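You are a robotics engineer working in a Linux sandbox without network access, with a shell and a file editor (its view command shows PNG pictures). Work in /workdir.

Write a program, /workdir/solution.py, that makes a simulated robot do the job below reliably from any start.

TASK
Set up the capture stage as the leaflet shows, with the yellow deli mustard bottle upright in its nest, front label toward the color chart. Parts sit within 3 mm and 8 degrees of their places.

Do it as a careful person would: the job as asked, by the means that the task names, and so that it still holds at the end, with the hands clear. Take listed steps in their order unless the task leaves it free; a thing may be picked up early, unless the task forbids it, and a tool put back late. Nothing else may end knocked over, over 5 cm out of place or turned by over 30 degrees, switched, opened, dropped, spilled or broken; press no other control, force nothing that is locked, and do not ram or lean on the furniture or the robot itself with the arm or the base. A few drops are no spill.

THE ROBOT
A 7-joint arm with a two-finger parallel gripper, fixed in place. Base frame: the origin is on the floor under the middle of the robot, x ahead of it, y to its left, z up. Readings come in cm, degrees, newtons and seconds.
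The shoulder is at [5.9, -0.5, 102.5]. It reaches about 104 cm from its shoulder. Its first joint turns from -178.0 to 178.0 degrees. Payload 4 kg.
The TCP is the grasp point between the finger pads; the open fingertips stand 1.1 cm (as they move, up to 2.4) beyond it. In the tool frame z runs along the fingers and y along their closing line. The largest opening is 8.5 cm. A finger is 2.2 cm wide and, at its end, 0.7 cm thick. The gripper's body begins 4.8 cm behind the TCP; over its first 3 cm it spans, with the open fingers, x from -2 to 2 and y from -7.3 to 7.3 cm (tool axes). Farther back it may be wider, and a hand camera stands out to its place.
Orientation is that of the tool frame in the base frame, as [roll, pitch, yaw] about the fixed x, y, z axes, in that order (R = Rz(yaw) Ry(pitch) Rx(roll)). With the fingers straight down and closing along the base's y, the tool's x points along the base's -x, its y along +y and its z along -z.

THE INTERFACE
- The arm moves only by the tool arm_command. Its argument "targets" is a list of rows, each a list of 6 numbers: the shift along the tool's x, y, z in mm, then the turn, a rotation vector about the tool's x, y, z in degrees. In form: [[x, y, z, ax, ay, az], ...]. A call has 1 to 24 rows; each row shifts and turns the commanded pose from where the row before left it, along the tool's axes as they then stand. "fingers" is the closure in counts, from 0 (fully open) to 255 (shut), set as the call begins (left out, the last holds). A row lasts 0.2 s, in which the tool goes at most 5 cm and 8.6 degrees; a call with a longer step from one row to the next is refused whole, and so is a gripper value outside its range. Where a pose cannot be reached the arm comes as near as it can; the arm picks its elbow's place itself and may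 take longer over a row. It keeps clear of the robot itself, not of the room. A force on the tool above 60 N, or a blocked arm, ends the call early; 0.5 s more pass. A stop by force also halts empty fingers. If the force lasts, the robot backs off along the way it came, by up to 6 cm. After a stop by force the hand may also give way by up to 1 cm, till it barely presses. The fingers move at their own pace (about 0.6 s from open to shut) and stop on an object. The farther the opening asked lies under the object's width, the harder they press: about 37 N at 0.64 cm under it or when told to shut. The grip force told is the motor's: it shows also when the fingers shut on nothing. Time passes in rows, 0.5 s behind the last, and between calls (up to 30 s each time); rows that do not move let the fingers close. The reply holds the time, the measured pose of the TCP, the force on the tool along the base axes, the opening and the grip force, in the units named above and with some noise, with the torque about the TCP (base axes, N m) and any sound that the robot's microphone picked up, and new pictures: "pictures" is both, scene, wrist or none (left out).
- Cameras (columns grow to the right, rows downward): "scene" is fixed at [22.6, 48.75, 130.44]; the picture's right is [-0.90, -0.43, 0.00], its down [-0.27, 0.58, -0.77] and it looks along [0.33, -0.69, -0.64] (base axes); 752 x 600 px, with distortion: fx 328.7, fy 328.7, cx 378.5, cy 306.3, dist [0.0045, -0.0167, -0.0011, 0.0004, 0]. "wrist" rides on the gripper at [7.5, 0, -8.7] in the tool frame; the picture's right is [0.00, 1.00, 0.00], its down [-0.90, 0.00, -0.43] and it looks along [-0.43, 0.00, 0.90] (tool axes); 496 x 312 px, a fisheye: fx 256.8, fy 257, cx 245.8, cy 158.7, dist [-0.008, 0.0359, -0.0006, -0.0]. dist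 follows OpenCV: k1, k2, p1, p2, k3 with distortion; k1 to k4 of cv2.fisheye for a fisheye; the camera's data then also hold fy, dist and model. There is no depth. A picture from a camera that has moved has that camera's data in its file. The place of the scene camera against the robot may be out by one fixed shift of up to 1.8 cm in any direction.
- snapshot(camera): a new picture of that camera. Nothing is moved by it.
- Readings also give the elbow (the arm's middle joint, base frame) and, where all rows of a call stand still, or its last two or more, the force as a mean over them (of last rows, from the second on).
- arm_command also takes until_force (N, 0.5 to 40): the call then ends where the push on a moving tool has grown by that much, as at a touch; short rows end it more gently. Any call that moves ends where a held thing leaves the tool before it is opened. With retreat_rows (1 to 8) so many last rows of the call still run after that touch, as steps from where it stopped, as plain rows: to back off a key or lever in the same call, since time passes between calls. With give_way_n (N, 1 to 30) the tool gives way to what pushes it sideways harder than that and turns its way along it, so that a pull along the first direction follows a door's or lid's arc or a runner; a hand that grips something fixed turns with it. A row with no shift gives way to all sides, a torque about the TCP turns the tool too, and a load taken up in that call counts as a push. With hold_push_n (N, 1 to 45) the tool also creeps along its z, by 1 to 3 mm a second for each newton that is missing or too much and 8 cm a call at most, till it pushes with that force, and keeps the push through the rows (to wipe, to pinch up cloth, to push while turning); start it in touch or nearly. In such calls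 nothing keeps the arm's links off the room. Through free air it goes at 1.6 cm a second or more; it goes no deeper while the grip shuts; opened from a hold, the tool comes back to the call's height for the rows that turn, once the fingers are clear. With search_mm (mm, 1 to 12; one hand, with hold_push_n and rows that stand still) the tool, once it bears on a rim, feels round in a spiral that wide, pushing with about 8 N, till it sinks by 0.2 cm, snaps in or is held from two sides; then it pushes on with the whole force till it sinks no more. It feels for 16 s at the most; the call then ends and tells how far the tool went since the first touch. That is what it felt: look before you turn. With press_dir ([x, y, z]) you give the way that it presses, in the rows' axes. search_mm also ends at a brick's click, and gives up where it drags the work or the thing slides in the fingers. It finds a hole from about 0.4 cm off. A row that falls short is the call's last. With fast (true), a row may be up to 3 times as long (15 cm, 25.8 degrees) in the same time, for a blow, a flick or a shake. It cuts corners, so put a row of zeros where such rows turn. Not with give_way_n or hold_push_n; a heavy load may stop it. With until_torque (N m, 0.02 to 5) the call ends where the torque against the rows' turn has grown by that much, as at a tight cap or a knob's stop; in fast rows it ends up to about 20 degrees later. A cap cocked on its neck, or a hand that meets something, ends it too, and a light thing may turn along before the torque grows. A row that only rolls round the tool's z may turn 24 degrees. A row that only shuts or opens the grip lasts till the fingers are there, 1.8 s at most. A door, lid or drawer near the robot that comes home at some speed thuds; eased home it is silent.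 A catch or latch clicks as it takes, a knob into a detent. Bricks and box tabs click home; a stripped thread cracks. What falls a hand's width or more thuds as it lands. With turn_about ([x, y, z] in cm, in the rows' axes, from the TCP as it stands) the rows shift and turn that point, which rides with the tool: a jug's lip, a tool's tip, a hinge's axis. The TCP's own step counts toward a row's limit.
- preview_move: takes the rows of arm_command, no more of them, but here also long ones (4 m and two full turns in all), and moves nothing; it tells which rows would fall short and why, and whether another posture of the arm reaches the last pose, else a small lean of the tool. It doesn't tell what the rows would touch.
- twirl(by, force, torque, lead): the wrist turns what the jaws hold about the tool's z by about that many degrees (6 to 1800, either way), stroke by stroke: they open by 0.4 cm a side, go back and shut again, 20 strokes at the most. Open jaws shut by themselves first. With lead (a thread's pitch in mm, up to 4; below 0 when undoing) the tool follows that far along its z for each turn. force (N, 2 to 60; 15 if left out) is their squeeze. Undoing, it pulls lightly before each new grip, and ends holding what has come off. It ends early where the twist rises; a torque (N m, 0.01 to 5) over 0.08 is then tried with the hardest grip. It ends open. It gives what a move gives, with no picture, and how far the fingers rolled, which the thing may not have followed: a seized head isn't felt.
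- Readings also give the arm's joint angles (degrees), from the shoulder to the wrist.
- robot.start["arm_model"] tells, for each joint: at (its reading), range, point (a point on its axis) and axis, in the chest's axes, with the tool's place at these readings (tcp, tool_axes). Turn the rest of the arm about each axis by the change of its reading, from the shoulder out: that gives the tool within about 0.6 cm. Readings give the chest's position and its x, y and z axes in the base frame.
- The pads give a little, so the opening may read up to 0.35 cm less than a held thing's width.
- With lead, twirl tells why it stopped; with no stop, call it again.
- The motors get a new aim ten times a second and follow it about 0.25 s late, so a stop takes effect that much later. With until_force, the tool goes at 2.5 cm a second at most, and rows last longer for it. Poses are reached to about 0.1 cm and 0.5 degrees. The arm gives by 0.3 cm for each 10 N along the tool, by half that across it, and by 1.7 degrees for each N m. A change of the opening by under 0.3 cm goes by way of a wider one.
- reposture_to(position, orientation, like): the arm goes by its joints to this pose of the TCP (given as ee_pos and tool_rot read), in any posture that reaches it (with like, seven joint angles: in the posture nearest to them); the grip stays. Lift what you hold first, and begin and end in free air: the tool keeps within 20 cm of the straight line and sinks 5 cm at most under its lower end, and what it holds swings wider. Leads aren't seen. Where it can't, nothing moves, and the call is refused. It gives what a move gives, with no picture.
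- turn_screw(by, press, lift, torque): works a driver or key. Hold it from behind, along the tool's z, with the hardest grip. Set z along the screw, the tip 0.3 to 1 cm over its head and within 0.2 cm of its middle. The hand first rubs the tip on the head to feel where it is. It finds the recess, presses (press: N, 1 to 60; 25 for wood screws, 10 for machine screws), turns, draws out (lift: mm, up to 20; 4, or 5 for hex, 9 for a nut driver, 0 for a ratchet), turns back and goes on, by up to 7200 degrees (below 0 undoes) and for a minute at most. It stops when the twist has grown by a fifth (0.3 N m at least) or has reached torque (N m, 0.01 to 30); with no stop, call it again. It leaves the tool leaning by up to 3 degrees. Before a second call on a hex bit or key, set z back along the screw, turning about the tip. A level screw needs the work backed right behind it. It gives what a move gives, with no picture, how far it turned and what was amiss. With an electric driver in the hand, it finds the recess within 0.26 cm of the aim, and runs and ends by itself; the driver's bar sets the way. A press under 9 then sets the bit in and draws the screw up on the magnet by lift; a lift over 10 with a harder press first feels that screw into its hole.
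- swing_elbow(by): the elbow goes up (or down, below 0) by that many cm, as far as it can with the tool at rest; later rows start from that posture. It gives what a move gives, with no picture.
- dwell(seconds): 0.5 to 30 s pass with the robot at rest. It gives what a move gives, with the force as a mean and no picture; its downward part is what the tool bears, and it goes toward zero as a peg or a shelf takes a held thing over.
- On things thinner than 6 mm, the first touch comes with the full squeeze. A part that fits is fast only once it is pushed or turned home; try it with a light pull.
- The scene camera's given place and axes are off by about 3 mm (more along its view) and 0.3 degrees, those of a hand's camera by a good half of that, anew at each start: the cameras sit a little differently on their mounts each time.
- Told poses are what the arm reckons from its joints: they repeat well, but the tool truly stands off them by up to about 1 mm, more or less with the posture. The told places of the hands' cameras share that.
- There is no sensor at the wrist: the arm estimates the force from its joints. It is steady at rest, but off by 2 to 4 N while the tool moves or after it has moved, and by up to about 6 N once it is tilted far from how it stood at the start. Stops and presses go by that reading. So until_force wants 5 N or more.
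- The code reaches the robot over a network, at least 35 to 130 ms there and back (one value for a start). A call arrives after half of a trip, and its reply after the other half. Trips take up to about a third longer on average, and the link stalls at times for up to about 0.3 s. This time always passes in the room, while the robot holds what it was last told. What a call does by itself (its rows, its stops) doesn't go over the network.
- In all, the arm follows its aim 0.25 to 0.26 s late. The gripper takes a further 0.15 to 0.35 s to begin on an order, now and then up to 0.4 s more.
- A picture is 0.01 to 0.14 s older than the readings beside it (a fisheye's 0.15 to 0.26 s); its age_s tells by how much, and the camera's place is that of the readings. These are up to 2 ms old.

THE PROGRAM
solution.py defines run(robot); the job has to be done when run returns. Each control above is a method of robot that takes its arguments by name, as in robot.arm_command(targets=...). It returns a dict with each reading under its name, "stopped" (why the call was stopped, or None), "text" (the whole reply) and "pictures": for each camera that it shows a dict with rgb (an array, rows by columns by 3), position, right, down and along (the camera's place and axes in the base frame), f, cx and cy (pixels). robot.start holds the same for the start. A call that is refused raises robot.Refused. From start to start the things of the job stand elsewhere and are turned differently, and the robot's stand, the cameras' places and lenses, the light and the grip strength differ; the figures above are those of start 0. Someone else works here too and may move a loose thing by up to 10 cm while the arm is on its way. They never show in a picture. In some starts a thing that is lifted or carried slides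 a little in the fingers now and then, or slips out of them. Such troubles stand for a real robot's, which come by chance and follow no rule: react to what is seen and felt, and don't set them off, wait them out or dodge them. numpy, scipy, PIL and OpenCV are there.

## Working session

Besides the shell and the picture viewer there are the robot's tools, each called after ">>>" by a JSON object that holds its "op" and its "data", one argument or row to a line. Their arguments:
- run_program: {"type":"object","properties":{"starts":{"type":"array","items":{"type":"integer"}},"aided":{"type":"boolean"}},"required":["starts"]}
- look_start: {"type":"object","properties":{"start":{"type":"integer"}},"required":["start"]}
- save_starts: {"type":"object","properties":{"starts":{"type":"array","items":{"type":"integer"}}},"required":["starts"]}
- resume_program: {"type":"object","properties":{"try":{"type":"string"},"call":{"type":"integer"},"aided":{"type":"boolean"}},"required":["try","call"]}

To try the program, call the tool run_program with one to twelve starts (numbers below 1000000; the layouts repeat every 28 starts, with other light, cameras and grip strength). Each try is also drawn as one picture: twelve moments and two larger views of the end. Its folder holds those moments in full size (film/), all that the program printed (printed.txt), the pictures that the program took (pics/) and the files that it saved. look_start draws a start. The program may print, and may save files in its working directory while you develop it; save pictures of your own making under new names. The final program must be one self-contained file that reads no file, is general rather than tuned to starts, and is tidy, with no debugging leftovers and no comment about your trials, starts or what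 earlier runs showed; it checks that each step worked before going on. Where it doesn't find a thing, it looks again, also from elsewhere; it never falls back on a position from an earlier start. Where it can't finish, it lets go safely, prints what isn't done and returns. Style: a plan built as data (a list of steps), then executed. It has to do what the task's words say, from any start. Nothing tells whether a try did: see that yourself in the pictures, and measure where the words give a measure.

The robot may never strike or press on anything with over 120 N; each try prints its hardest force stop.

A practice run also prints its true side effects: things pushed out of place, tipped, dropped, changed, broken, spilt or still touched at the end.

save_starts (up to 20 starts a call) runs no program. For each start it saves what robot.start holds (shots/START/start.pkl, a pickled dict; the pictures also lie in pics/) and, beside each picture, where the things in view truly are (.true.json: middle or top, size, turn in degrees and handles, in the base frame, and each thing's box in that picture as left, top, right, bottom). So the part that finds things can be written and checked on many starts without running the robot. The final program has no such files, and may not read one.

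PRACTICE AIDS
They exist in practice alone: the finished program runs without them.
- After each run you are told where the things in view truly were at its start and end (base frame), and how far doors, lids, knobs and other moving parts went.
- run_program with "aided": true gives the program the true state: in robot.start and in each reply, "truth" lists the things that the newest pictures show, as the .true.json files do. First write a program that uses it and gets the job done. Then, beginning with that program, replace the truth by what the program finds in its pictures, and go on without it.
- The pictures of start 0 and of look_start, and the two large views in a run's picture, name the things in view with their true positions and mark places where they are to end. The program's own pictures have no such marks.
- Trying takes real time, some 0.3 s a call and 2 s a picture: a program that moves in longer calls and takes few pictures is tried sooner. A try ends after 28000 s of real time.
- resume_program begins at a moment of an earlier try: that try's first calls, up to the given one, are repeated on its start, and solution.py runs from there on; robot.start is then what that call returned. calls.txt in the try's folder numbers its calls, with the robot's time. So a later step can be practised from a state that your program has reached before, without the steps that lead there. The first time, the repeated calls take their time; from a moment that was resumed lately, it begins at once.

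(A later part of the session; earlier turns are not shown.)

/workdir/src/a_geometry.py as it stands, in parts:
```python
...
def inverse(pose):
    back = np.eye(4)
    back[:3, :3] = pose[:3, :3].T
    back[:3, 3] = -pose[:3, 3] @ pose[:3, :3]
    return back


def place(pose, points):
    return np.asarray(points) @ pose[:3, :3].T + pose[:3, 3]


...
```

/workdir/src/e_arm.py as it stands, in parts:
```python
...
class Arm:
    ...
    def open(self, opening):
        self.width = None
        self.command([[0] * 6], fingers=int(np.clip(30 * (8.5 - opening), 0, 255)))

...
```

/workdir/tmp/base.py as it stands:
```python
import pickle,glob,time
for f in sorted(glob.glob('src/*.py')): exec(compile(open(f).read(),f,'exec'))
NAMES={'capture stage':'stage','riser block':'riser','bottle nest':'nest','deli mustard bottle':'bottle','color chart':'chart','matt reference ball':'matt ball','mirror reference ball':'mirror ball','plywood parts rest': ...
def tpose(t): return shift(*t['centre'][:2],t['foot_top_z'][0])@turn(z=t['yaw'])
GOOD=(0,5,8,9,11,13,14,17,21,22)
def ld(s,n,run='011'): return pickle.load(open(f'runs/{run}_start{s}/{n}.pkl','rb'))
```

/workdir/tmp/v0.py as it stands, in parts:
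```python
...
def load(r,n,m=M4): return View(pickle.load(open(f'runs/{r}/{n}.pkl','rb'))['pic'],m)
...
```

View /workdir/tmp/a.png

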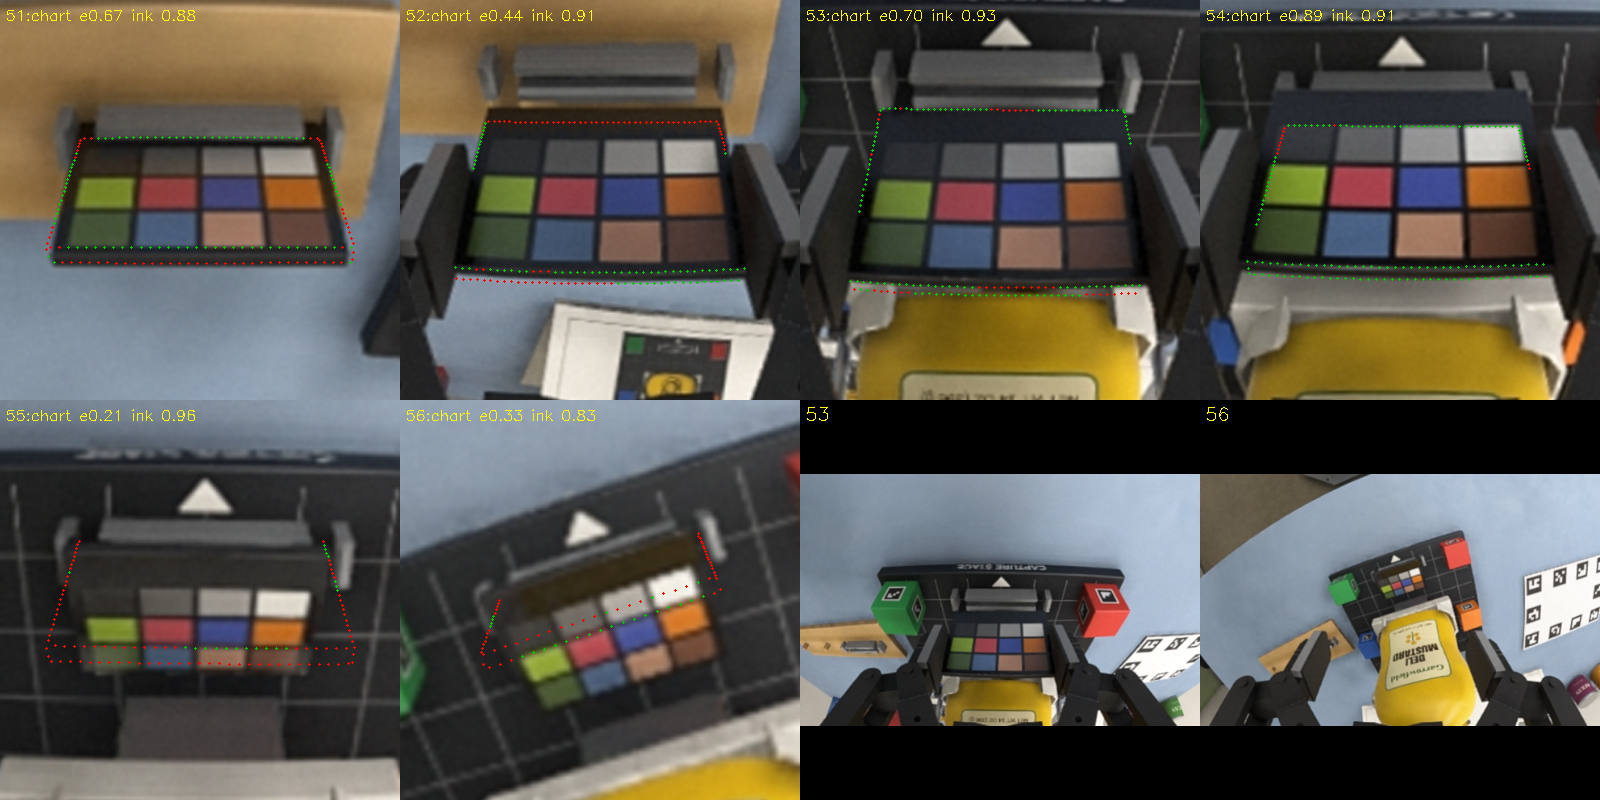

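```bash
cd /workdir && awk '/MOVE bottle/{f=1} f' runs/016_start5/log.txt | grep -v '  stage' | head -120 | cut -c1-330
```

```text
[201 329s c18] MOVE bottle True cost 2.7 w 3.66 roll 52 spin 70->-64 lean [ 0. 18.]->[-0. 18.] [68.92 34.25 74.4 ] -> [67.89 16.59 79.98]
[208 341s c18] look 41 [68.78 33.73 96.8 ] J [ 12  55 -33  41  16  74  38] op 5.3
[208 341s c18] confirm bottle True [68.88 34.25 74.4 ] like 0.89 lead 0.30 err [ 0.08 -0.05 -0.  ] yaw -1.0 tilt 0.0/0
[210 344s c18]   feel True [ 0.02  0.02 -0.  ] [-0.25 -0.11  0.28] F [0.5, -1.1, 1.4]
[211 346s c18]   feel True [-0.02 -0.04 -0.03] [ 0.16  0.14 -0.3 ] F [2.7, 0.8, 1.4]
[213 348s c18]   closed 3.71 36.6
[215 350s c18] look 42 [68.72 33.78 93.99] J [ 11  56 -34  47  17  68  36] op 3.67
[215 350s c18]   grip True votes 1.00/81 in tool [-2.12  0.16  7.94] err [ 0.05 -0.02 -0.01] yaw -0.5 tilt 0.6/1
[215 350s c19]   way 19 top 100.5 swing -133 strain 0.2 roll 50->-90
[216 353s c19] EXC in command Trouble('it slipped out of the grip') t: 352.6 | ee_pos: [67.39, 28.14, 99.48] | tool_rot: [-179.4, -18.9, 21.5] | wrist_force: [-0.3, 0.5, 3.0] | torque: [-0.18, 0.0, 0.17] | opening: 0.0 | grip_force: 29.5 | joint angles: [16.3, 40.8, -17.8, 61.6, 15.0, 60.6, -11.7] | elbow: [32.41, 7.11, 134.49] 
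[216 353s c19] >> lower_and_release 
[218 354s c19]   closed 0.0 29.4
[221 358s c19] >> find bottle
[221 358s c19] >> inspect bottle
[224 362s c19] look 43 [ 65.3   27.19 101.19] J [ 18  42 -17  54  14  74 -12] op 8.47
[227 369s c19] look 44 [59.96 31.15 99.27] J [ 23  41 -34  69  48  72  97] op 8.47
[228 373s c19] EXC in follow FellShort('the arm fell short of its pose') t: 373.1 | ee_pos: [57.44, 23.77, 99.25] | tool_rot: [179.8, 24.2, 58.7] | wrist_force: [1.6, 1.5, 1.9] | torque: [-0.12, 0.24, 0.27] | opening: 8.47 | grip_force: 0.1 | joint angles: [32.9, 59.5, 11.0, 23.9, 4.2, 117.5, 34.5] | elbow: [36.8, 19.2, 123.82] 
[229 374s c19] EXC in follow FellShort('the arm fell short of its pose') t: 374.3 | ee_pos: [56.75, 23.06, 99.31] | tool_rot: [179.5, 23.2, 47.2] | wrist_force: [1.0, -0.9, 1.6] | torque: [0.17, 0.2, 0.11] | opening: 8.47 | grip_force: 0.0 | joint angles: [29.9, 58.2, 6.4, 26.1, 3.9, 117.3, 22.9] | elbow: [37.29, 17.4, 124.6] | 
[230 375s c19] EXC in follow FellShort('the arm fell short of its pose') t: 375.1 | ee_pos: [56.82, 23.0, 99.38] | tool_rot: [179.3, 22.7, 43.6] | wrist_force: [1.7, -2.5, 1.6] | torque: [0.22, -0.01, 0.11] | opening: 8.47 | grip_force: 0.1 | joint angles: [28.5, 58.3, 3.2, 25.5, 5.1, 117.7, 18.8] | elbow: [37.69, 16.61, 124.59]
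[231 376s c19] EXC in follow FellShort('the arm fell short of its pose') t: 376.5 | ee_pos: [57.17, 22.93, 97.84] | tool_rot: [179.6, 22.2, 27.7] | wrist_force: [1.1, 0.4, 1.9] | torque: [0.21, 0.04, 0.08] | opening: 8.47 | grip_force: 0.1 | joint angles: [24.3, 60.0, -2.8, 24.7, 3.8, 117.5, 2.7] | elbow: [39.4, 14.5, 123.5] | o
[233 382s c19] look 45 [66.66 21.24 97.87] J [ 10  43   5  61 -29  71 -98] op 8.47
[233 382s c20] confirm bottle True [63.74 40.67 77.2 ] like 0.85 lead 0.42 err [0.02 0.   0.1 ] yaw 0.1 tilt 90.0/90
[233 382s c20] MOVE bottle False cost 11.9 w 3.66 roll -86 spin -45->-120 lean [ 0. 25.]->[-0. 25.] [63.74 40.67 77.2 ] -> [ 56.65 -25.95  76.8 ]
[237 391s c21] look 46 [74.32 30.17 83.69] J [ 37  71  18  27   8  77 -78] op 5.27
[237 391s c21] confirm bottle True [63.8  40.81 77.2 ] like 0.73 lead 0.58 err [0.06 0.11 0.1 ] yaw -0.2 tilt 90.0/90
[239 394s c21]   feel True [-0.   -0.09  0.11] [ 0.21  0.21 -0.13] F [1.6, -1.5, 3.4]
[240 395s c21]   feel True [-0.    0.05 -0.02] [ 0.   -0.    0.17] F [1.0, 0.0, 4.4]
[242 398s c21]   closed 3.67 36.6
[244 401s c21] look 47 [74.34 30.27 80.7 ] J [ 37  73  18  29   8  74 -80] op 3.67
[244 401s c21]   grip True votes 0.71/53 in tool [-3.59 -0.05 -4.75] err [ 1.15 -1.18  5.3 ] yaw 0.3 tilt 128.0/83
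[244 401s c21] >> set_down 
[244 401s c21]   way 52 top 85.7 swing -75 strain 2.0 roll -84->-142
[247 410s c21] EXC in command Trouble('it slipped out of the grip') t: 410.4 | ee_pos: [44.0, -3.1, 79.79] | tool_rot: [-178.8, -60.7, -121.1] | wrist_force: [0.8, 0.3, 2.9] | torque: [-0.01, -0.05, 0.24] | opening: 0.0 | grip_force: 6.5 | joint angles: [43.8, 70.4, 41.5, 83.4, 3.8, 79.2, -132.4] | elbow: [35.19, 26.99, 116.2] |
[247 410s c21] >> lower_and_release 
[249 412s c21]   closed 0.0 26.9
[252 416s c21] >> find bottle
[252 416s c21] >> inspect bottle
[256 424s c21] look 48 [ 46.41   1.37 101.36] J [  39   19   50   96  -15   72 -126] op 8.47
[258 430s c21] look 49 [55.51  2.03 99.26] J [  6  49  13  48  -9 110   3] op 8.47
[260 434s c21] look 50 [48.5  10.31 99.24] J [27 30 -1 82 20 84 48] op 8.47
[260 434s c22] confirm bottle True [49.8 12.6 76.8] like 0.82 lead 0.30 err [0.07 0.08 0.1 ] yaw -0.4 tilt 90.0/90
[260 434s c23] MOVE bottle False cost 6.0 w 3.66 roll -17 spin -108->-120 lean [  0. -47.]->[-0. 43.] [49.8 12.6 76.8] -> [ 52. -34.  74.]
[265 446s c23] look 51 [44.38 -3.76 82.88] J [-21  45  26 117 -65  72 -14] op 5.27
[265 446s c23] confirm bottle True [49.82 12.49 76.8 ] like 0.80 lead 0.30 err [ 0.  -0.   0.1] yaw -0.9 tilt 90.0/90
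[267 449s c23]   feel True [0.01 0.05 0.04] [-0.02 -0.06  0.02] F [0.2, 0.5, 2.1]
[268 450s c23]   feel True [-0.05 -0.02 -0.02] [-0.14  0.19 -0.26] F [1.4, -0.5, -1.1]
[270 452s c23]   closed 3.67 36.0
[272 455s c23] look 52 [44.26 -3.9  80.13] J [-22  49  25 117 -67  70 -11] op 3.67
[272 455s c23]   grip True votes 0.97/52 in tool [-4.26  0.1   7.51] err [-0.2  -0.04  0.09] yaw 1.3 tilt 84.3/82
[272 455s c23] >> set_down 
[272 455s c23]   way 29 top 93.8 swing -13 strain 0.6 roll -20->-118
[276 464s c23] look 53 [ 52.72 -32.87  93.84] J [ 13  60  70  71 -18  72 -80] op 3.67
[276 464s c23]   grip True votes 0.75/59 in tool [-3.69  0.2   7.69] err [0.09 0.48 0.29] yaw -1.7 tilt 2.0/10
[278 467s c23] STOP stopped in row 6: the force on the tool changed by as much as was asked; the commanded pose now lies on the row's line, as far along as the tool got [ 52.71 -32.75  92.17] [1.6, -1.7, -1.6]
[278 467s c23]   feel False [ 0.01 -0.05  0.67] [-0.28  0.36 -0.08] F [1.6, -1.7, -1.6]
[282 471s c23] look 54 [ 52.7  -32.69  97.19] J [ 12  57  70  69 -17  76 -80] op 5.3
[282 471s c23] confirm bottle True [ 51.45 -35.73  74.  ] like 0.91 lead 0.00 err [ 0.15  0.07 -0.  ] yaw 179.8 tilt 0.0/0
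[284 477s c23] straighten [23.9, -2.0, 0.1, 110.9, 9.1, 44.4, -18.8]
[287 484s c23] look 55 [ 55.05 -29.62  97.86] J [-17  42   4  63  22  81  75] op 8.53
[287 484s c23] confirm bottle True [ 51.47 -35.66  74.  ] like 0.83 lead 0.26 err [ 0.17  0.14 -0.  ] yaw 1.1 tilt 0.0/0
[287 484s c23] MOVE bottle True cost 1.3 w 3.66 roll 148 spin 108->41 lean [-0.  5.]->[-0.  5.] [ 51.47 -35.66  74.  ] -> [67.89 16.59 79.98]
[291 490s c23] look 56 [ 51.49 -35.78  96.27] J [-47  45 -17  56   9  84 141] op 5.3
[291 490s c24] confirm bottle True [ 51.41 -35.73  74.  ] like 0.92 lead 0.26 err [ 0.11  0.07 -0.  ] yaw 0.1 tilt 0.0/0
[293 493s c24]   feel True [-0.02  0.05 -0.13] [ 0.16  0.15 -0.14] F [0.9, 0.8, 2.2]
[294 494s c24]   feel True [ 0.08 -0.06  0.08] [ 0.1   0.03 -0.05] F [0.3, 1.2, 1.3]
[296 497s c24]   closed 3.71 36.5
[298 499s c24] look 57 [ 51.48 -35.9   93.47] J [-47  46 -17  59   9  80 140] op 3.71
[298 499s c24]   grip True votes 0.95/136 in tool [-0.51 -0.01  8.29] err [ 0.09  0.01 -0.03] yaw 1.2 tilt 0.5/1
[298 499s c24]   way 30 top 100.6 swing -64 strain 0.0 roll 147->29
[302 508s c24] look 58 [ 67.74  16.45 100.06] J [12 46 -5 47  2 83 28] op 3.71
[302 508s c24]   grip True votes 0.95/142 in tool [-0.4  -0.03  8.29] err [ 0.11 -0.04 -0.03] yaw 0.7 tilt 0.4/0
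[304 510s c24]   feel True [-0.07 -0.01 -0.03] [-0.07 -0.04  0.11] F [1.0, -0.3, -2.2]
[305 513s c24]   feel True [0.03 0.01 0.17] [-0.07 -0.04  0.11] F [0.6, -1.5, -0.2]
[309 518s c24] look 59 [ 67.65  16.39 102.39] J [12 46 -5 42  2 88 28] op 4.45
[309 518s c24] SITS bottle True [0.03 0.37] like 0.90 err [ 0.09  0.06 -0.02] yaw 0.4 tilt 0.0/0
[309 518s c24] MOVE chart True cost 3.4 w 6.4 roll 181 spin -180->176 lean [ -0. -10.]->[  0. -10.] [68.05 -0.96 74.9 ] -> [60.61 17.02 75.38]
[316 529s c24] look 60 [67.5 -0.9 83.7] J [-17  50 -32  77  32  51 159] op 8.02
[316 529s c25] confirm chart True [63.28 13.36 75.6 ] like 0.77 lead 0.00 err [-7.21 14.52 -1.8 ] yaw -3.6 tilt 90.0/0
[320 536s c25] look 61 [54.08 15.99 90.14] J [ 32  26   3 108  33  33 105] op 8.02
[320 536s c25] confirm chart True [58.02 13.65 75.6 ] like 0.81 lead 0.00 err [-7.48 14.59 -1.8 ] yaw 178.7 tilt 90.0/0
[324 548s c25] look 62 [59.74  9.21 91.21] J [ 28  42  48  84 -48  72 -70] op 8.02
[324 548s c25] confirm chart True [58.11 13.83 75.6 ] like 0.72 lead 0.00 err [-7.39 14.66 -1.8 ] yaw 176.2 tilt 90.0/0
[328 556s c25] look 63 [58.84 23.64 88.23] J [  61   68   60   53  -14   87 -101] op 8.02
[328 556s c25] confirm chart True [58.25 13.82 75.6 ] like 0.72 lead 0.00 err [-7.25 14.68 -1.8 ] yaw 176.8 tilt 90.0/0
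[328 556s c26] >> find chart
[328 556s c26] >> inspect chart
[332 565s c26] look 64 [60.08 13.1  93.69] J [  42   48   61   73  -41   81 -125] op 8.02
[337 578s c26] look 65 [56.61 21.03 91.57] J [43 40 12 79 19 64 78] op 8.02
[342 590s c26] look 66 [59.81  8.3  92.82] J [ 26  41  46  83 -45  73 -72] op 8.02
[342 590s c30] confirm chart True [58.14 14.02 75.6 ] like 0.64 lead 0.00 err [-7.36 14.86 -1.8 ] yaw 176.3 tilt 90.0/0
[342 590s c30] EXC in next_move Trouble('there is no way to grip it and bring it to its place') t: 590.5 | ee_pos: [59.81, 8.3, 92.82] | tool_rot: [-179.8, 15.0, -100.1] | wrist_force: [0.8, -1.7, 1.2] | mean force: [0.95, -1.57, 1.4] | torque: [0.15, 0.11, 0.5] | opening: 8.02 | grip_force: 0.0 | joint angles: [26.3, 40.6, 46.1
[344 600s c30] straighten [24.2, -2.2, 0.2, 111.1, 9.5, 44.1, -18.9]
[347 607s c30] look 67 [57.15 19.97 90.16] J [ 28  41 -11  80  35  67  66] op 8.02
[347 607s c30] confirm chart True [57.93 14.16 75.6 ] like 0.69 lead 0.00 err [-7.58 14.96 -1.8 ] yaw 175.3 tilt 90.0/0
[352 619s c30] look 68 [59.66  9.61 91.09] J [ 13  37  19  84 -30  62 -84] op 8.02
[352 619s c32] confirm chart True [63.8  22.75 75.6 ] like 0.75 lead 0.00 err [-6.69 23.92 -1.8 ] yaw -3.7 tilt 90.0/0
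[356 626s c33] look 69 [55.91 18.34 90.15] J [  29   27   21  108  -44   31 -117] op 8.02
[356 626s c33] confirm chart True [63.77 22.7  75.6 ] like 0.76 lead 0.00 err [-6.72 23.89 -1.8 ] yaw -4.3 tilt 90.0/0
[356 626s c33] >> find chart
[356 626s c33] >> inspect chart
[360 635s c33] look 70 [61.73 22.11 93.71] J [ 29  45  17  60 -13  77 -74] op 8.02
[364 646s c33] look 71 [53.36 25.82 91.51] J [ 25  33 -24  96  48  52  86] op 8.02
[366 650s c34] look 72 [60.29 28.27 92.79] J [ 29  53 -15  48  25  88  58] op 8.02
[366 650s c34] confirm chart True [63.77 22.74 75.6 ] like 0.74 lead 0.00 err [-6.73 23.9  -1.8 ] yaw -3.6 tilt 90.0/0
[366 650s c34] EXC in next_move Trouble('there is no way to grip it and bring it to its place') t: 649.5 | ee_pos: [60.29, 28.27, 92.79] | tool_rot: [-180.0, 14.8, 99.9] | wrist_force: [2.0, -1.3, 2.4] | mean force: [2.15, -1.45, 2.34] | torque: [0.32, 0.26, 0.27] | opening: 8.02 | grip_force: 0.0 | joint angles: [28.6, 53.0, -1
[368 654s c34] look 73 [54.58 25.3  90.16] J [ 24  35 -23  96  48  50  86] op 8.02
[368 654s c34] confirm chart True [63.68 22.74 75.6 ] like 0.84 lead 0.00 err [-6.82 23.9  -1.8 ] yaw -3.5 tilt 90.0/0
[370 657s c34] look 74 [60.42 27.25 91.12] J [ 28  53 -14  51  25  85  58] op 8.02
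[370 657s c34] confirm chart True [63.76 22.71 75.6 ] like 0.77 lead 0.00 err [-6.73 23.91 -1.8 ] yaw -4.4 tilt 90.0/0
[375 669s c35] look 75 [55.85 18.4  90.09] J [  26   27   17  108  -42   30 -119] op 8.02
[375 669s c35] confirm chart True [63.71 22.74 75.6 ] like 0.75 lead 0.00 err [-6.78 23.9  -1.8 ] yaw -3.7 tilt 90.0/0
[375 669s c35] >> find chart
[375 669s c35] >> inspect chart
[379 678s c35] look 76 [61.67 22.14 93.71] J [ 27  44  12  60  -9  76 -76] op 8.02
[383 688s c35] look 77 [54.69 28.37 91.55] J [ 31  41 -22  81  43  67  72] op 8.02
[386 699s c36] look 78 [54.78 17.42 91.63] J [  27   24   19  110  -41   31 -118] op 8.02
[386 699s c36] confirm chart True [63.73 22.59 75.6 ] like 0.72 lead 0.00 err [-6.76 23.75 -1.8 ] yaw -3.7 tilt 90.0/0
[386 699s c36] EXC in next_move Trouble('there is no way to grip it and bring it to its place') t: 699.0 | ee_pos: [54.78, 17.42, 91.63] | tool_rot: [179.9, 25.2, -140.0] | wrist_force: [0.6, 0.3, 1.2] | mean force: [0.67, 0.36, 1.22] | torque: [-0.16, 0.1, 0.25] | opening: 8.02 | grip_force: 0.0 | joint angles: [27.2, 23.9, 19.
[388 701s c36] look 79 [55.81 18.21 90.11] J [  27   27   19  109  -42   30 -118] op 8.02
[388 701s c36] confirm chart True [63.7  22.43 75.6 ] like 0.75 lead 0.00 err [-6.78 23.72 -1.8 ] yaw -6.6 tilt 90.0/0
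```

View /workdir/runs/016_start5/film.png

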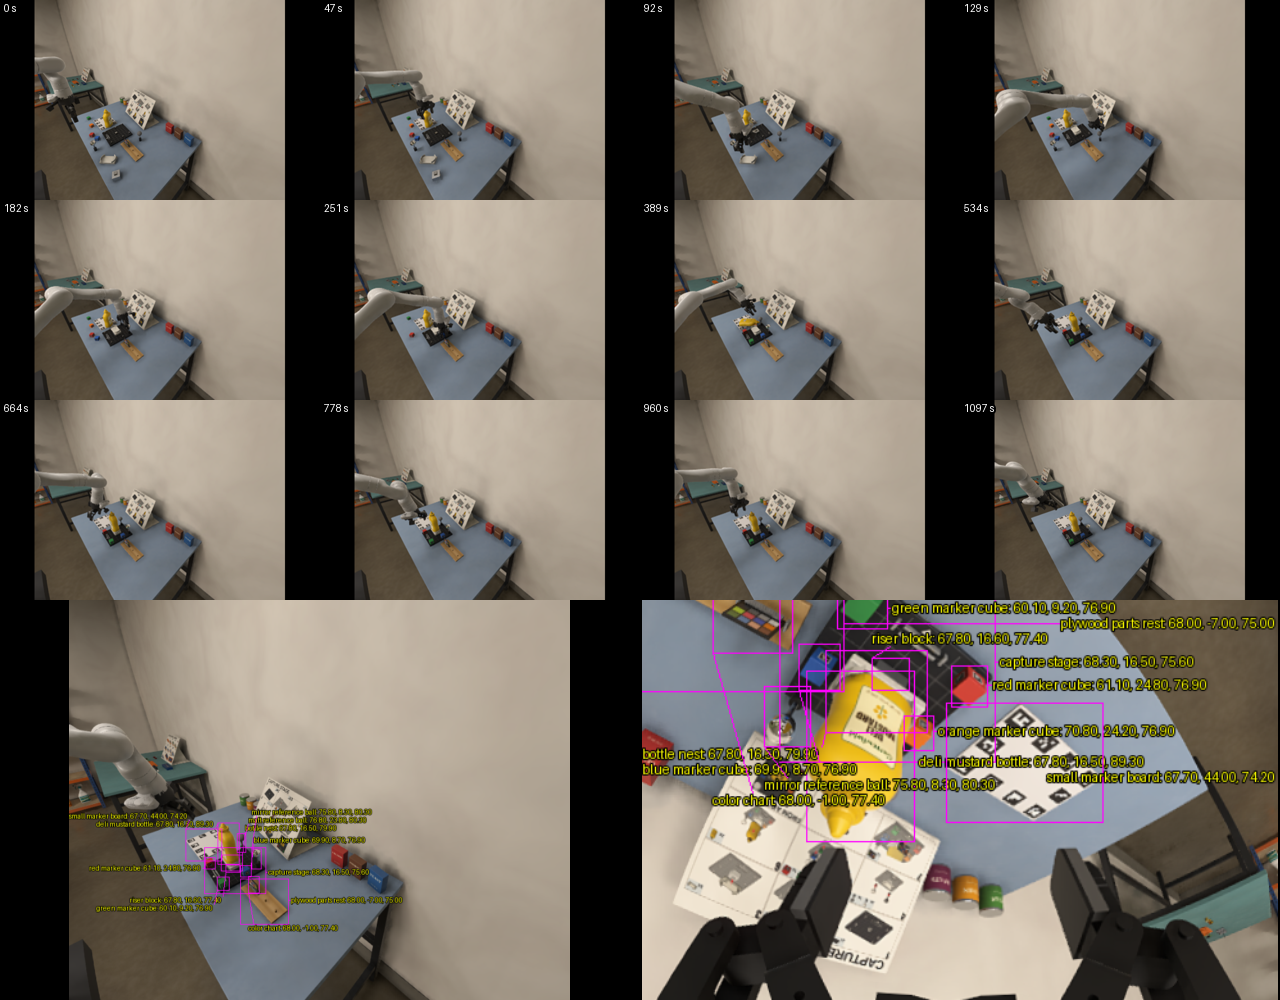

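```bash
cd /workdir && grep -n 'STOP' runs/016_start5/log.txt | cut -c1-300; grep -v '  stage' runs/016_start7/log.txt | awk -F'[][ ]' '($2>=12 && $2<=32)|| ($2>=135 && $2<=162) || ($2>=212 && $2<=250) || ($2>=290 && $2<=315)' | cut -c1-230
```

```text
208:[278 467s c23] STOP stopped in row 6: the force on the tool changed by as much as was asked; the commanded pose now lies on the row's line, as far along as the tool got [ 52.71 -32.75  92.17] [1.6, -1.7, -1.6]
[13 26s c1] look 5 [ 49.17 -24.67 107.02] J [-26  10  11  97 -15  51  30] op 8.52
[15 30s c1] look 6 [ 49.2    7.31 107.09] J [  1   1 -10 106   5  48 -10] op 8.52
[15 30s c1] search stage True [65.31  7.25 74.  ] like 0.77 lead 0.58 err [-0.09  0.15 -0.05] yaw -0.4 tilt 0.0/0
[15 30s c2] search leaflet True [92.87 13.58 74.  ] like 0.75 lead 0.00 
[15 30s c2] search marker board True [78.64 34.71 74.  ] like 0.54 lead 0.00 
[15 30s c3] search parts rest True [ 74.95 -21.09  74.  ] like 0.65 lead 0.00 
[15 30s c8] search bottle True [77.5  31.83 74.03] like 0.84 lead 0.32 err [ 0.03  0.16 -0.37] yaw -1.1 tilt 0.3/0
[15 30s c8] search chart True [ 74.24 -15.26  74.9 ] like 0.61 lead 0.33 err [-0.16  0.24 -0.  ] yaw 0.1 tilt 0.0/0
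[15 30s c9] search red cube True [54.28 24.67 74.  ] like 0.72 lead 0.36 err [-0.02  0.17 -0.  ] yaw -0.3 tilt 0.0/0
[15 30s c9] search green cube True [61.27 36.45 74.  ] like 0.80 lead 0.35 err [-0.03  0.15 -0.  ] yaw 2.3 tilt 0.0/0
[15 30s c10] search blue cube True [61.04 45.63 74.  ] like 0.80 lead 0.51 err [-0.16  0.13 -0.  ] yaw -0.0 tilt 0.0/0
[15 30s c14] search orange cube False False
[15 30s c19] search nest True [ 63.78 -13.56  74.  ] like 0.73 lead 0.00 err [-0.02  0.34  0.05] yaw -0.3 tilt 0.0/0
[15 30s c19] search riser True [ 58.46 -25.71  74.  ] like 0.76 lead 0.00 err [0.06 0.29 0.1 ] yaw -0.2 tilt 0.0/0
[15 30s c22] search matt ball True [ 77.86 -22.73  74.9 ] like 0.67 lead 0.00 err [-0.04  0.27  0.02] yaw 0.0 tilt 0.0/0
[15 30s c23] search mirror ball True [55.4  -9.49 74.  ] like 0.74 lead 0.00 err [-0.    0.21  0.02] yaw 0.0 tilt 0.0/0
[18 56s c23] look 7 [ 51.39 -10.74 106.93] J [-14  11   2  92  -3  63  11] op 8.52
[20 59s c23] look 8 [ 63.33 -26.78 107.03] J [-29  22   2  84 -18  41  29] op 8.52
[22 62s c23] look 9 [ 63.22   7.26 106.99] J [10 14  2 96  5 34 -8] op 8.52
[24 66s c23] look 10 [ 63.26  43.26 107.11] J [ 44  35   1  62  18  52 -33] op 8.52
[26 69s c23] look 11 [ 51.32  53.22 106.93] J [ 53  44  -3  40  13  79 -32] op 8.52
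[28 73s c23] look 12 [ 51.28  25.26 107.07] J [ 30  18  -2  82   6  66 -21] op 8.52
[28 73s c24] search stage True [65.31  7.25 74.  ] like 0.77 lead 0.54 err [-0.09  0.15 -0.05] yaw -0.4 tilt 0.0/0
[28 73s c32] search orange cube False False
[30 86s c32] look 13 [61.31  6.81 96.94] J [ -7  40 -22  67   9  76  88] op 8.52
[136 258s c40] look 34 [ 49.32 -24.76 106.98] J [-12  10  29  97 -20  52  36] op 8.52
[138 262s c40] look 35 [ 49.41   7.18 106.87] J [ 17   2   6 106   4  48  -9] op 8.52
[138 262s c44] search orange cube True [64.67 24.13 75.48] like 0.51 lead 0.00 err [-0.1   0.04 -0.02] yaw 0.8 tilt 90.0/0
[138 262s c44] >> inspect orange cube
[140 270s c45] look 36 [64.2  25.   93.63] J [23 50  0 49  0 80 -3] op 8.52
[142 276s c45] look 37 [55.33 27.66 91.42] J [ 29  36 -19  90  44  53  90] op 8.52
[145 286s c45] look 38 [61.78 16.35 91.4 ] J [ 11  39  13  82 -38  61 -82] op 8.52
[145 286s c47] confirm orange cube True [61.94 25.39 75.48] like 0.56 lead 0.00 err [-0.1   0.05 -0.02] yaw -0.2 tilt 90.0/0
[145 286s c47] confirm red cube True [54.22 24.64 74.  ] like 0.80 lead 0.66 err [-0.08  0.14 -0.  ] yaw -0.3 tilt 0.0/0
[145 286s c47] confirm green cube True [61.18 36.42 74.  ] like 0.85 lead 0.80 err [-0.12  0.12 -0.  ] yaw -0.4 tilt 0.0/0
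[145 286s c47] confirm blue cube True [61.02 45.57 74.  ] like 0.79 lead 0.66 err [-0.18  0.07 -0.  ] yaw 0.1 tilt 0.0/0
[147 292s c48] look 39 [65.54 20.92 90.96] J [ 16  54  10  47 -22  85 -66] op 8.52
[147 292s c48] confirm orange cube False [61.94 25.39 75.48] like 0.42 lead 0.00 err [-0.1   0.05 -0.02] yaw -0.2 tilt 90.0/0
[147 292s c48] >> find orange cube
[147 292s c48] >> inspect orange cube
[149 296s c49] look 40 [64.02 24.19 93.51] J [ 28  49  13  51 -10  80 -58] op 8.52
[152 303s c49] look 41 [58.96 32.02 91.53] J [41 53 -4 53 28 82 70] op 8.52
[154 306s c49] look 42 [54.9  24.79 91.42] J [ 21  29 -19 102  42  37 112] op 8.52
[154 306s c51] confirm orange cube True [62.64 23.38 75.48] like 0.61 lead 0.01 err [-0.13  0.04 -0.03] yaw 0.3 tilt 90.0/0
[154 306s c51] confirm chart True [ 73.93 -14.96  74.9 ] like 0.75 lead 0.71 err [-0.47  0.54 -0.  ] yaw -0.4 tilt 0.0/0
[154 306s c51] confirm red cube True [54.2  24.64 74.  ] like 0.79 lead 0.86 err [-0.1   0.14 -0.  ] yaw 0.7 tilt 0.0/0
[154 306s c51] confirm green cube True [61.17 36.44 74.  ] like 0.85 lead 0.87 err [-0.13  0.14 -0.  ] yaw 1.1 tilt 0.0/0
[154 306s c54] MOVE orange cube False cost 5.5 w 3.0 roll -138 spin -115->-150 lean [0. 0.]->[ 0. -0.] [62.64 23.38 75.48] -> [ 52.7  -22.75  75.47]
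[159 324s c54] look 43 [63.28 24.83 81.82] J [  40   58   38   63  -34   69 -118] op 4.59
[159 324s c54] confirm orange cube True [63.26 24.94 73.98] like 0.74 lead 0.09 err [-0.14  0.24 -0.02] yaw 0.4 tilt 0.0/0
[214 410s c58] look 54 [61.28 36.27 81.97] J [ 23  62 -23  49  16  72  83] op 4.59
[214 410s c58] confirm green cube True [61.25 36.5  74.  ] like 0.95 lead 0.98 err [-0.05  0.2  -0.  ] yaw 0.0 tilt 0.0/0
[216 413s c58]   feel True [ 0.02 -0.   -0.07] [-0.03 -0.14  0.08] F [-0.1, -2.0, 2.1]
[217 414s c58]   feel True [-0.02 -0.03 -0.01] [-0.03 -0.14  0.08] F [0.5, -1.0, 1.3]
[219 417s c58]   closed 3.0 42.2
[221 419s c58] look 55 [61.33 36.37 79.18] J [ 23  64 -22  50  16  68  82] op 3.0
[221 419s c58]   grip True votes 1.00/102 in tool [0.01 0.05 1.5 ] err [-0.09  0.11 -0.01] yaw -0.1 tilt 0.5/0
[221 419s c58]   way 21 top 83.2 swing -31 strain 0.0 roll 92->99
[224 426s c58] look 56 [57.5  -0.89 80.42] J [-16  45 -19  90  11  47  85] op 3.0
[224 426s c58]   grip True votes 0.51/36 in tool [-0.9   0.06  1.25] err [ 0.06 -3.17  1.79] yaw -0.6 tilt 40.1/2
[226 429s c58] look 57 [57.57 -0.91 80.51] J [-45  65 -41  80  -7  59 113] op 3.0
[226 429s c58]   grip True votes 0.80/71 in tool [-0.15  0.06 -0.03] err [ 0.03 -3.93  0.63] yaw -0.3 tilt 0.8/37
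[226 429s c58] EXC in grasp_at Trouble('it sits in the fingers so that it cannot be put there') t: 429.2 | ee_pos: [57.57, -0.91, 80.51] | tool_rot: [-179.3, -45.4, 88.8] | wrist_force: [0.7, -0.5, -2.1] | mean force: [0.58, -0.48
[226 429s c58] >> put_away 
[226 429s c59] EXC in put_away Trouble('there is no place to put it') t: 429.2 | ee_pos: [57.57, -0.91, 80.51] | tool_rot: [-179.3, -45.4, 88.8] | wrist_force: [0.7, -0.5, -2.1] | mean force: [0.58, -0.48, -1.85] | torque: [-0.01,
[226 429s c59] >> lower_and_release 
[228 431s c59]   closed 3.0 42.8
[229 433s c59] STOP stopped in row 7: the force on the tool changed by as much as was asked; the commanded pose now lies on the row's line, as far along as the tool got [57.59 -1.02 78.57] [0.0, -1.2, 0.0]
[229 433s c59]   feel False [ 0.02 -0.1   1.57] [-0.  -0.   0.1] F [0.0, -1.2, 0.0]
[232 437s c59] >> find green cube
[232 437s c59] >> inspect green cube
[236 445s c59] look 58 [56.92 -0.51 93.54] J [-23  38 -39  82  25  68 121] op 8.52
[239 453s c59] look 59 [61.83 -8.46 91.44] J [-16  56   6  46 -21  98 -39] op 8.52
[241 458s c59] look 60 [61.92  6.17 91.41] J [15 55 -2 49 19 95 42] op 8.52
[241 458s c61] confirm green cube True [57.39  2.84 76.72] like 0.81 lead 0.29 err [-0.12  0.1  -0.02] yaw -0.3 tilt 63.8/63
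[241 458s c62] MOVE green cube False cost 3.5 w 3.0 roll -38 spin -90->-90 lean [ -0.05 -46.9 ]->[-0.   16.95] [57.39  2.84 76.72] -> [ 54. -22.  74.]
[246 471s c62] look 61 [57.43  0.46 83.36] J [-21  54   5  82 -48  75 -40] op 4.65
[246 471s c62] confirm green cube True [57.39  2.82 76.77] like 0.86 lead 0.97 err [-0.12  0.07  0.03] yaw -0.2 tilt 63.6/63
[248 474s c62]   feel True [0.03 0.01 0.04] [-0.18 -0.08 -0.13] F [0.3, -0.9, -0.9]
[249 475s c62]   feel True [ 0.02 -0.   -0.04] [ 0.02  0.4  -0.12] F [1.0, -0.2, -0.7]
[290 536s c63] look 69 [54.19 24.78 81.98] J [ 20  49 -16  78  16  60  16] op 4.59
[290 536s c63] confirm red cube True [54.27 24.58 74.  ] like 0.88 lead 0.69 err [-0.03  0.08 -0.  ] yaw 0.1 tilt 0.0/0
[292 539s c63]   feel True [ 0.04 -0.01 -0.08] [-0.16  0.11 -0.31] F [0.6, 0.0, 0.7]
[293 540s c63]   feel True [-0.03  0.07  0.04] [0.14 0.02 0.08] F [-0.1, -0.6, 0.1]
[295 542s c63]   closed 3.0 43.2
[297 545s c63] look 70 [54.31 24.74 79.19] J [ 20  51 -15  79  17  57  15] op 3.0
[297 545s c63]   grip True votes 0.94/99 in tool [-0.06  0.04  1.51] err [-0.06 -0.03 -0.01] yaw 0.3 tilt 0.2/0
[297 545s c63]   way 7 top 83.1 swing 34 strain 0.0 roll 25->67
[298 547s c63] EXC in command Trouble('it slipped out of the grip') t: 546.7 | ee_pos: [57.57, 15.15, 83.11] | tool_rot: [180.0, 5.2, 89.7] | wrist_force: [0.8, -0.7, 0.2] | torque: [0.07, 0.31, 0.05] | opening: 0.0 | grip_force: 
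[298 547s c63] >> lower_and_release 
[299 548s c63] STOP stopped in row 1: the held thing left the tool; the commanded pose is now the measured one [57.58 15.15 83.12] [0.6, -1.2, 0.3]
[300 548s c63]   closed 0.0 30.4
[303 552s c63] >> find red cube
[303 552s c63] >> inspect red cube
[306 556s c63] look 71 [57.73 15.85 93.62] J [  3  39 -26  75  17  70  50] op 8.52
[308 563s c63] look 72 [61.87  7.62 91.45] J [ -3  51   1  57 -21  87 -52] op 8.52
[310 567s c64] look 73 [51.15  9.5  91.5 ] J [  12   19   13  118  -43   30 -105] op 8.52
[310 567s c66] confirm red cube True [54.64 23.01 75.48] like 0.69 lead 0.23 err [-0.12  0.01 -0.02] yaw 0.2 tilt 90.0/90
[313 578s c66] look 74 [50.28 30.47 90.02] J [ 33  47 -28  75  44  80  49] op 8.52
[313 578s c66] confirm red cube True [54.62 23.09 75.48] like 0.87 lead 0.62 err [-0.13  0.08 -0.02] yaw 0.3 tilt 90.0/90
[313 578s c67] MOVE red cube False cost 5.2 w 3.0 roll -140 spin -60->-60 lean [ 0. 47.]->[ -0. -43.] [54.62 23.09 75.48] -> [56. 40. 74.]
```

```bash
cd /workdir && python3 tmp/ov.py 016_start7 39:orange 43:orange 55:green 56:green 56 57 43 && cp tmp/a.png tmp/b.png && python3 tmp/ov.py 016_start5 46 47 52 53
```

```text
(no output)
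```

View /workdir/tmp/b.png

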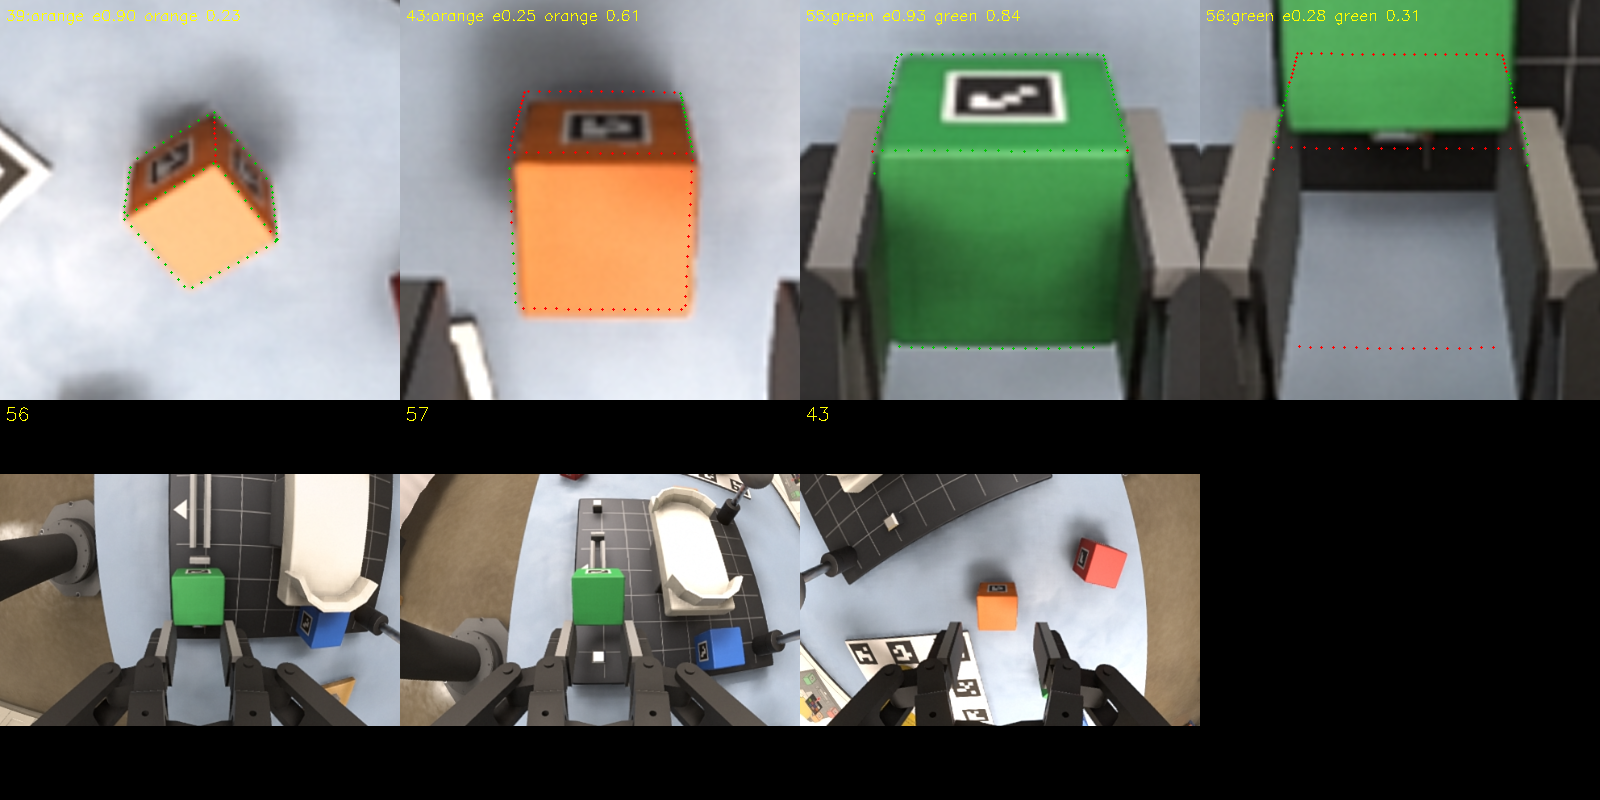

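View /workdir/tmp/a.png

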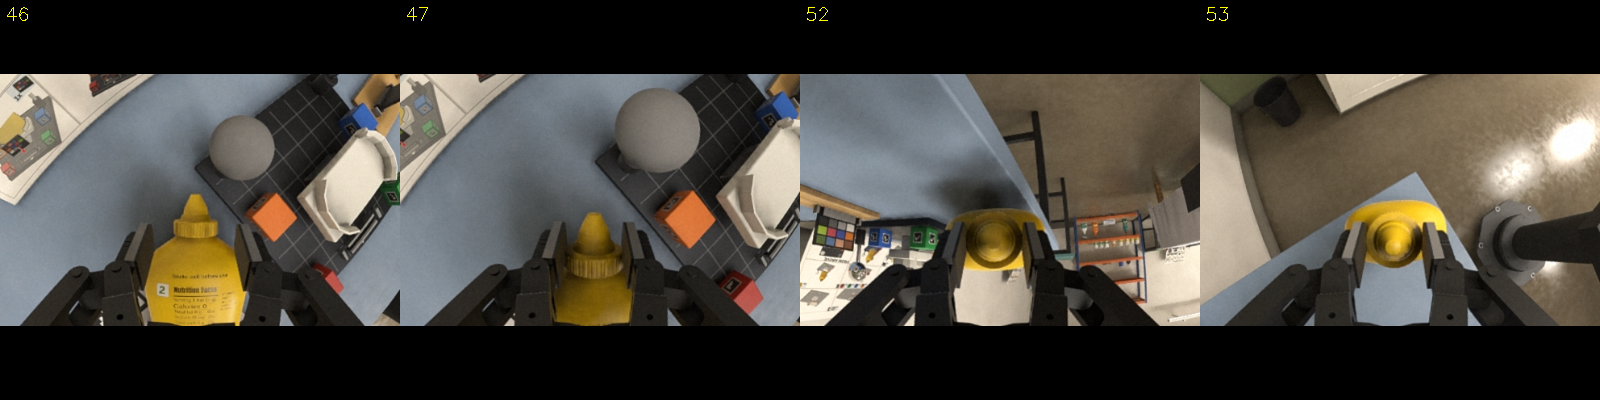

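```bash
cd /workdir && cat > tmp/t6.py <<'EOF'
exec(open('tmp/ov.py').read().split("if __name__")[0])
np.set_printoptions(suppress=True,precision=2,linewidth=200)
for run in sys.argv[1:]:
  for f in sorted(glob.glob(f'runs/{run}_start*/')):
    n=1; prev=None
    import os
    while os.path.exists(f+f'v{n}.pkl'):
        d=pickle.load(open(f+f'v{n}.pkl','rb')); h=d['held']
        if h and h in d['truth']:
            T=d['truth'][h]; p=place(inverse(d['pose']),T['centre'])
            if prev and prev[0]==h and np.linalg.norm(p-prev[1])>.25:
                print(f,n,h,'tool',(p-prev[1]),'world',d['pose'][:3,:3]@(p-prev[1]),'tilt',prev[2],T['tilt'],'foot',T['foot_top_z'][0],T['centre'],'op',d['opening'])
            prev=(h,p,T['tilt'])
        else: prev=None
        n+=1
EOF
python3 tmp/t6.py 013 014 016; sed -n 218,228p runs/016_start7/calls.txt | cut -c1-250
```

```text
runs/013_start0/ 37 green cube tool [ 0.03 -0.02  0.33] world [-0.02  0.06 -0.32] tilt 0 1 foot 77.2 [52.4, 3.3, 78.8] op 3.01
runs/016_start2/ 15 nest tool [ 0.04 -0.01  0.32] world [-0.01  0.04 -0.32] tilt 0 1 foot 80.3 [59.6, 11.0, 81.9] op 5.2
runs/016_start2/ 35 green cube tool [-0.14 -0.03  0.33] world [-0.03 -0.11 -0.34] tilt 0 2 foot 77.1 [52.3, 3.3, 78.6] op 3.01
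runs/016_start5/ 53 bottle tool [0.77 0.11 0.56] world [-0.59 -0.75  0.02] tilt 82 10 foot 75.6 [51.7, -34.8, 85.2] op 3.67
runs/016_start7/ 51 blue cube tool [-0.25 -0.08  0.21] world [-0.07 -0.05 -0.32] tilt 0 7 foot 77.1 [67.4, -0.8, 78.8] op 3.0
runs/016_start7/ 56 green cube tool [ 2.22 -0.07  1.86] world [-0.08  2.39 -1.64] tilt 0 2 foot 75.8 [57.5, 1.5, 77.3] op 3.0
runs/016_start7/ 77 red cube tool [ 0.05 -0.11 -0.22] world [ 0.19 -0.11  0.13] tilt 90 0 foot 75.9 [56.2, 39.9, 77.4] op 3.0
runs/016_start7/ 81 red cube tool [-0.13  0.    0.28] world [-0.01  0.1  -0.29] tilt 0 0 foot 77.2 [57.8, 14.8, 78.7] op 3.0
runs/016_start7/ 89 bottle tool [ 0.19 -0.19  0.15] world [ 0.19 -0.23 -0.05] tilt 0 0 foot 82.4 [64.9, 6.9, 91.8] op 3.69
218 416.2 s arm_command
219 417.0 s arm_command
220 418.6 s arm_command
221 419.4 s arm_command
222 424.3 s arm_command
223 425.5 s arm_command
224 426.3 s arm_command
225 428.4 s arm_command
226 429.2 s arm_command
227 430.2 s arm_command
228 431.0 s arm_command
```

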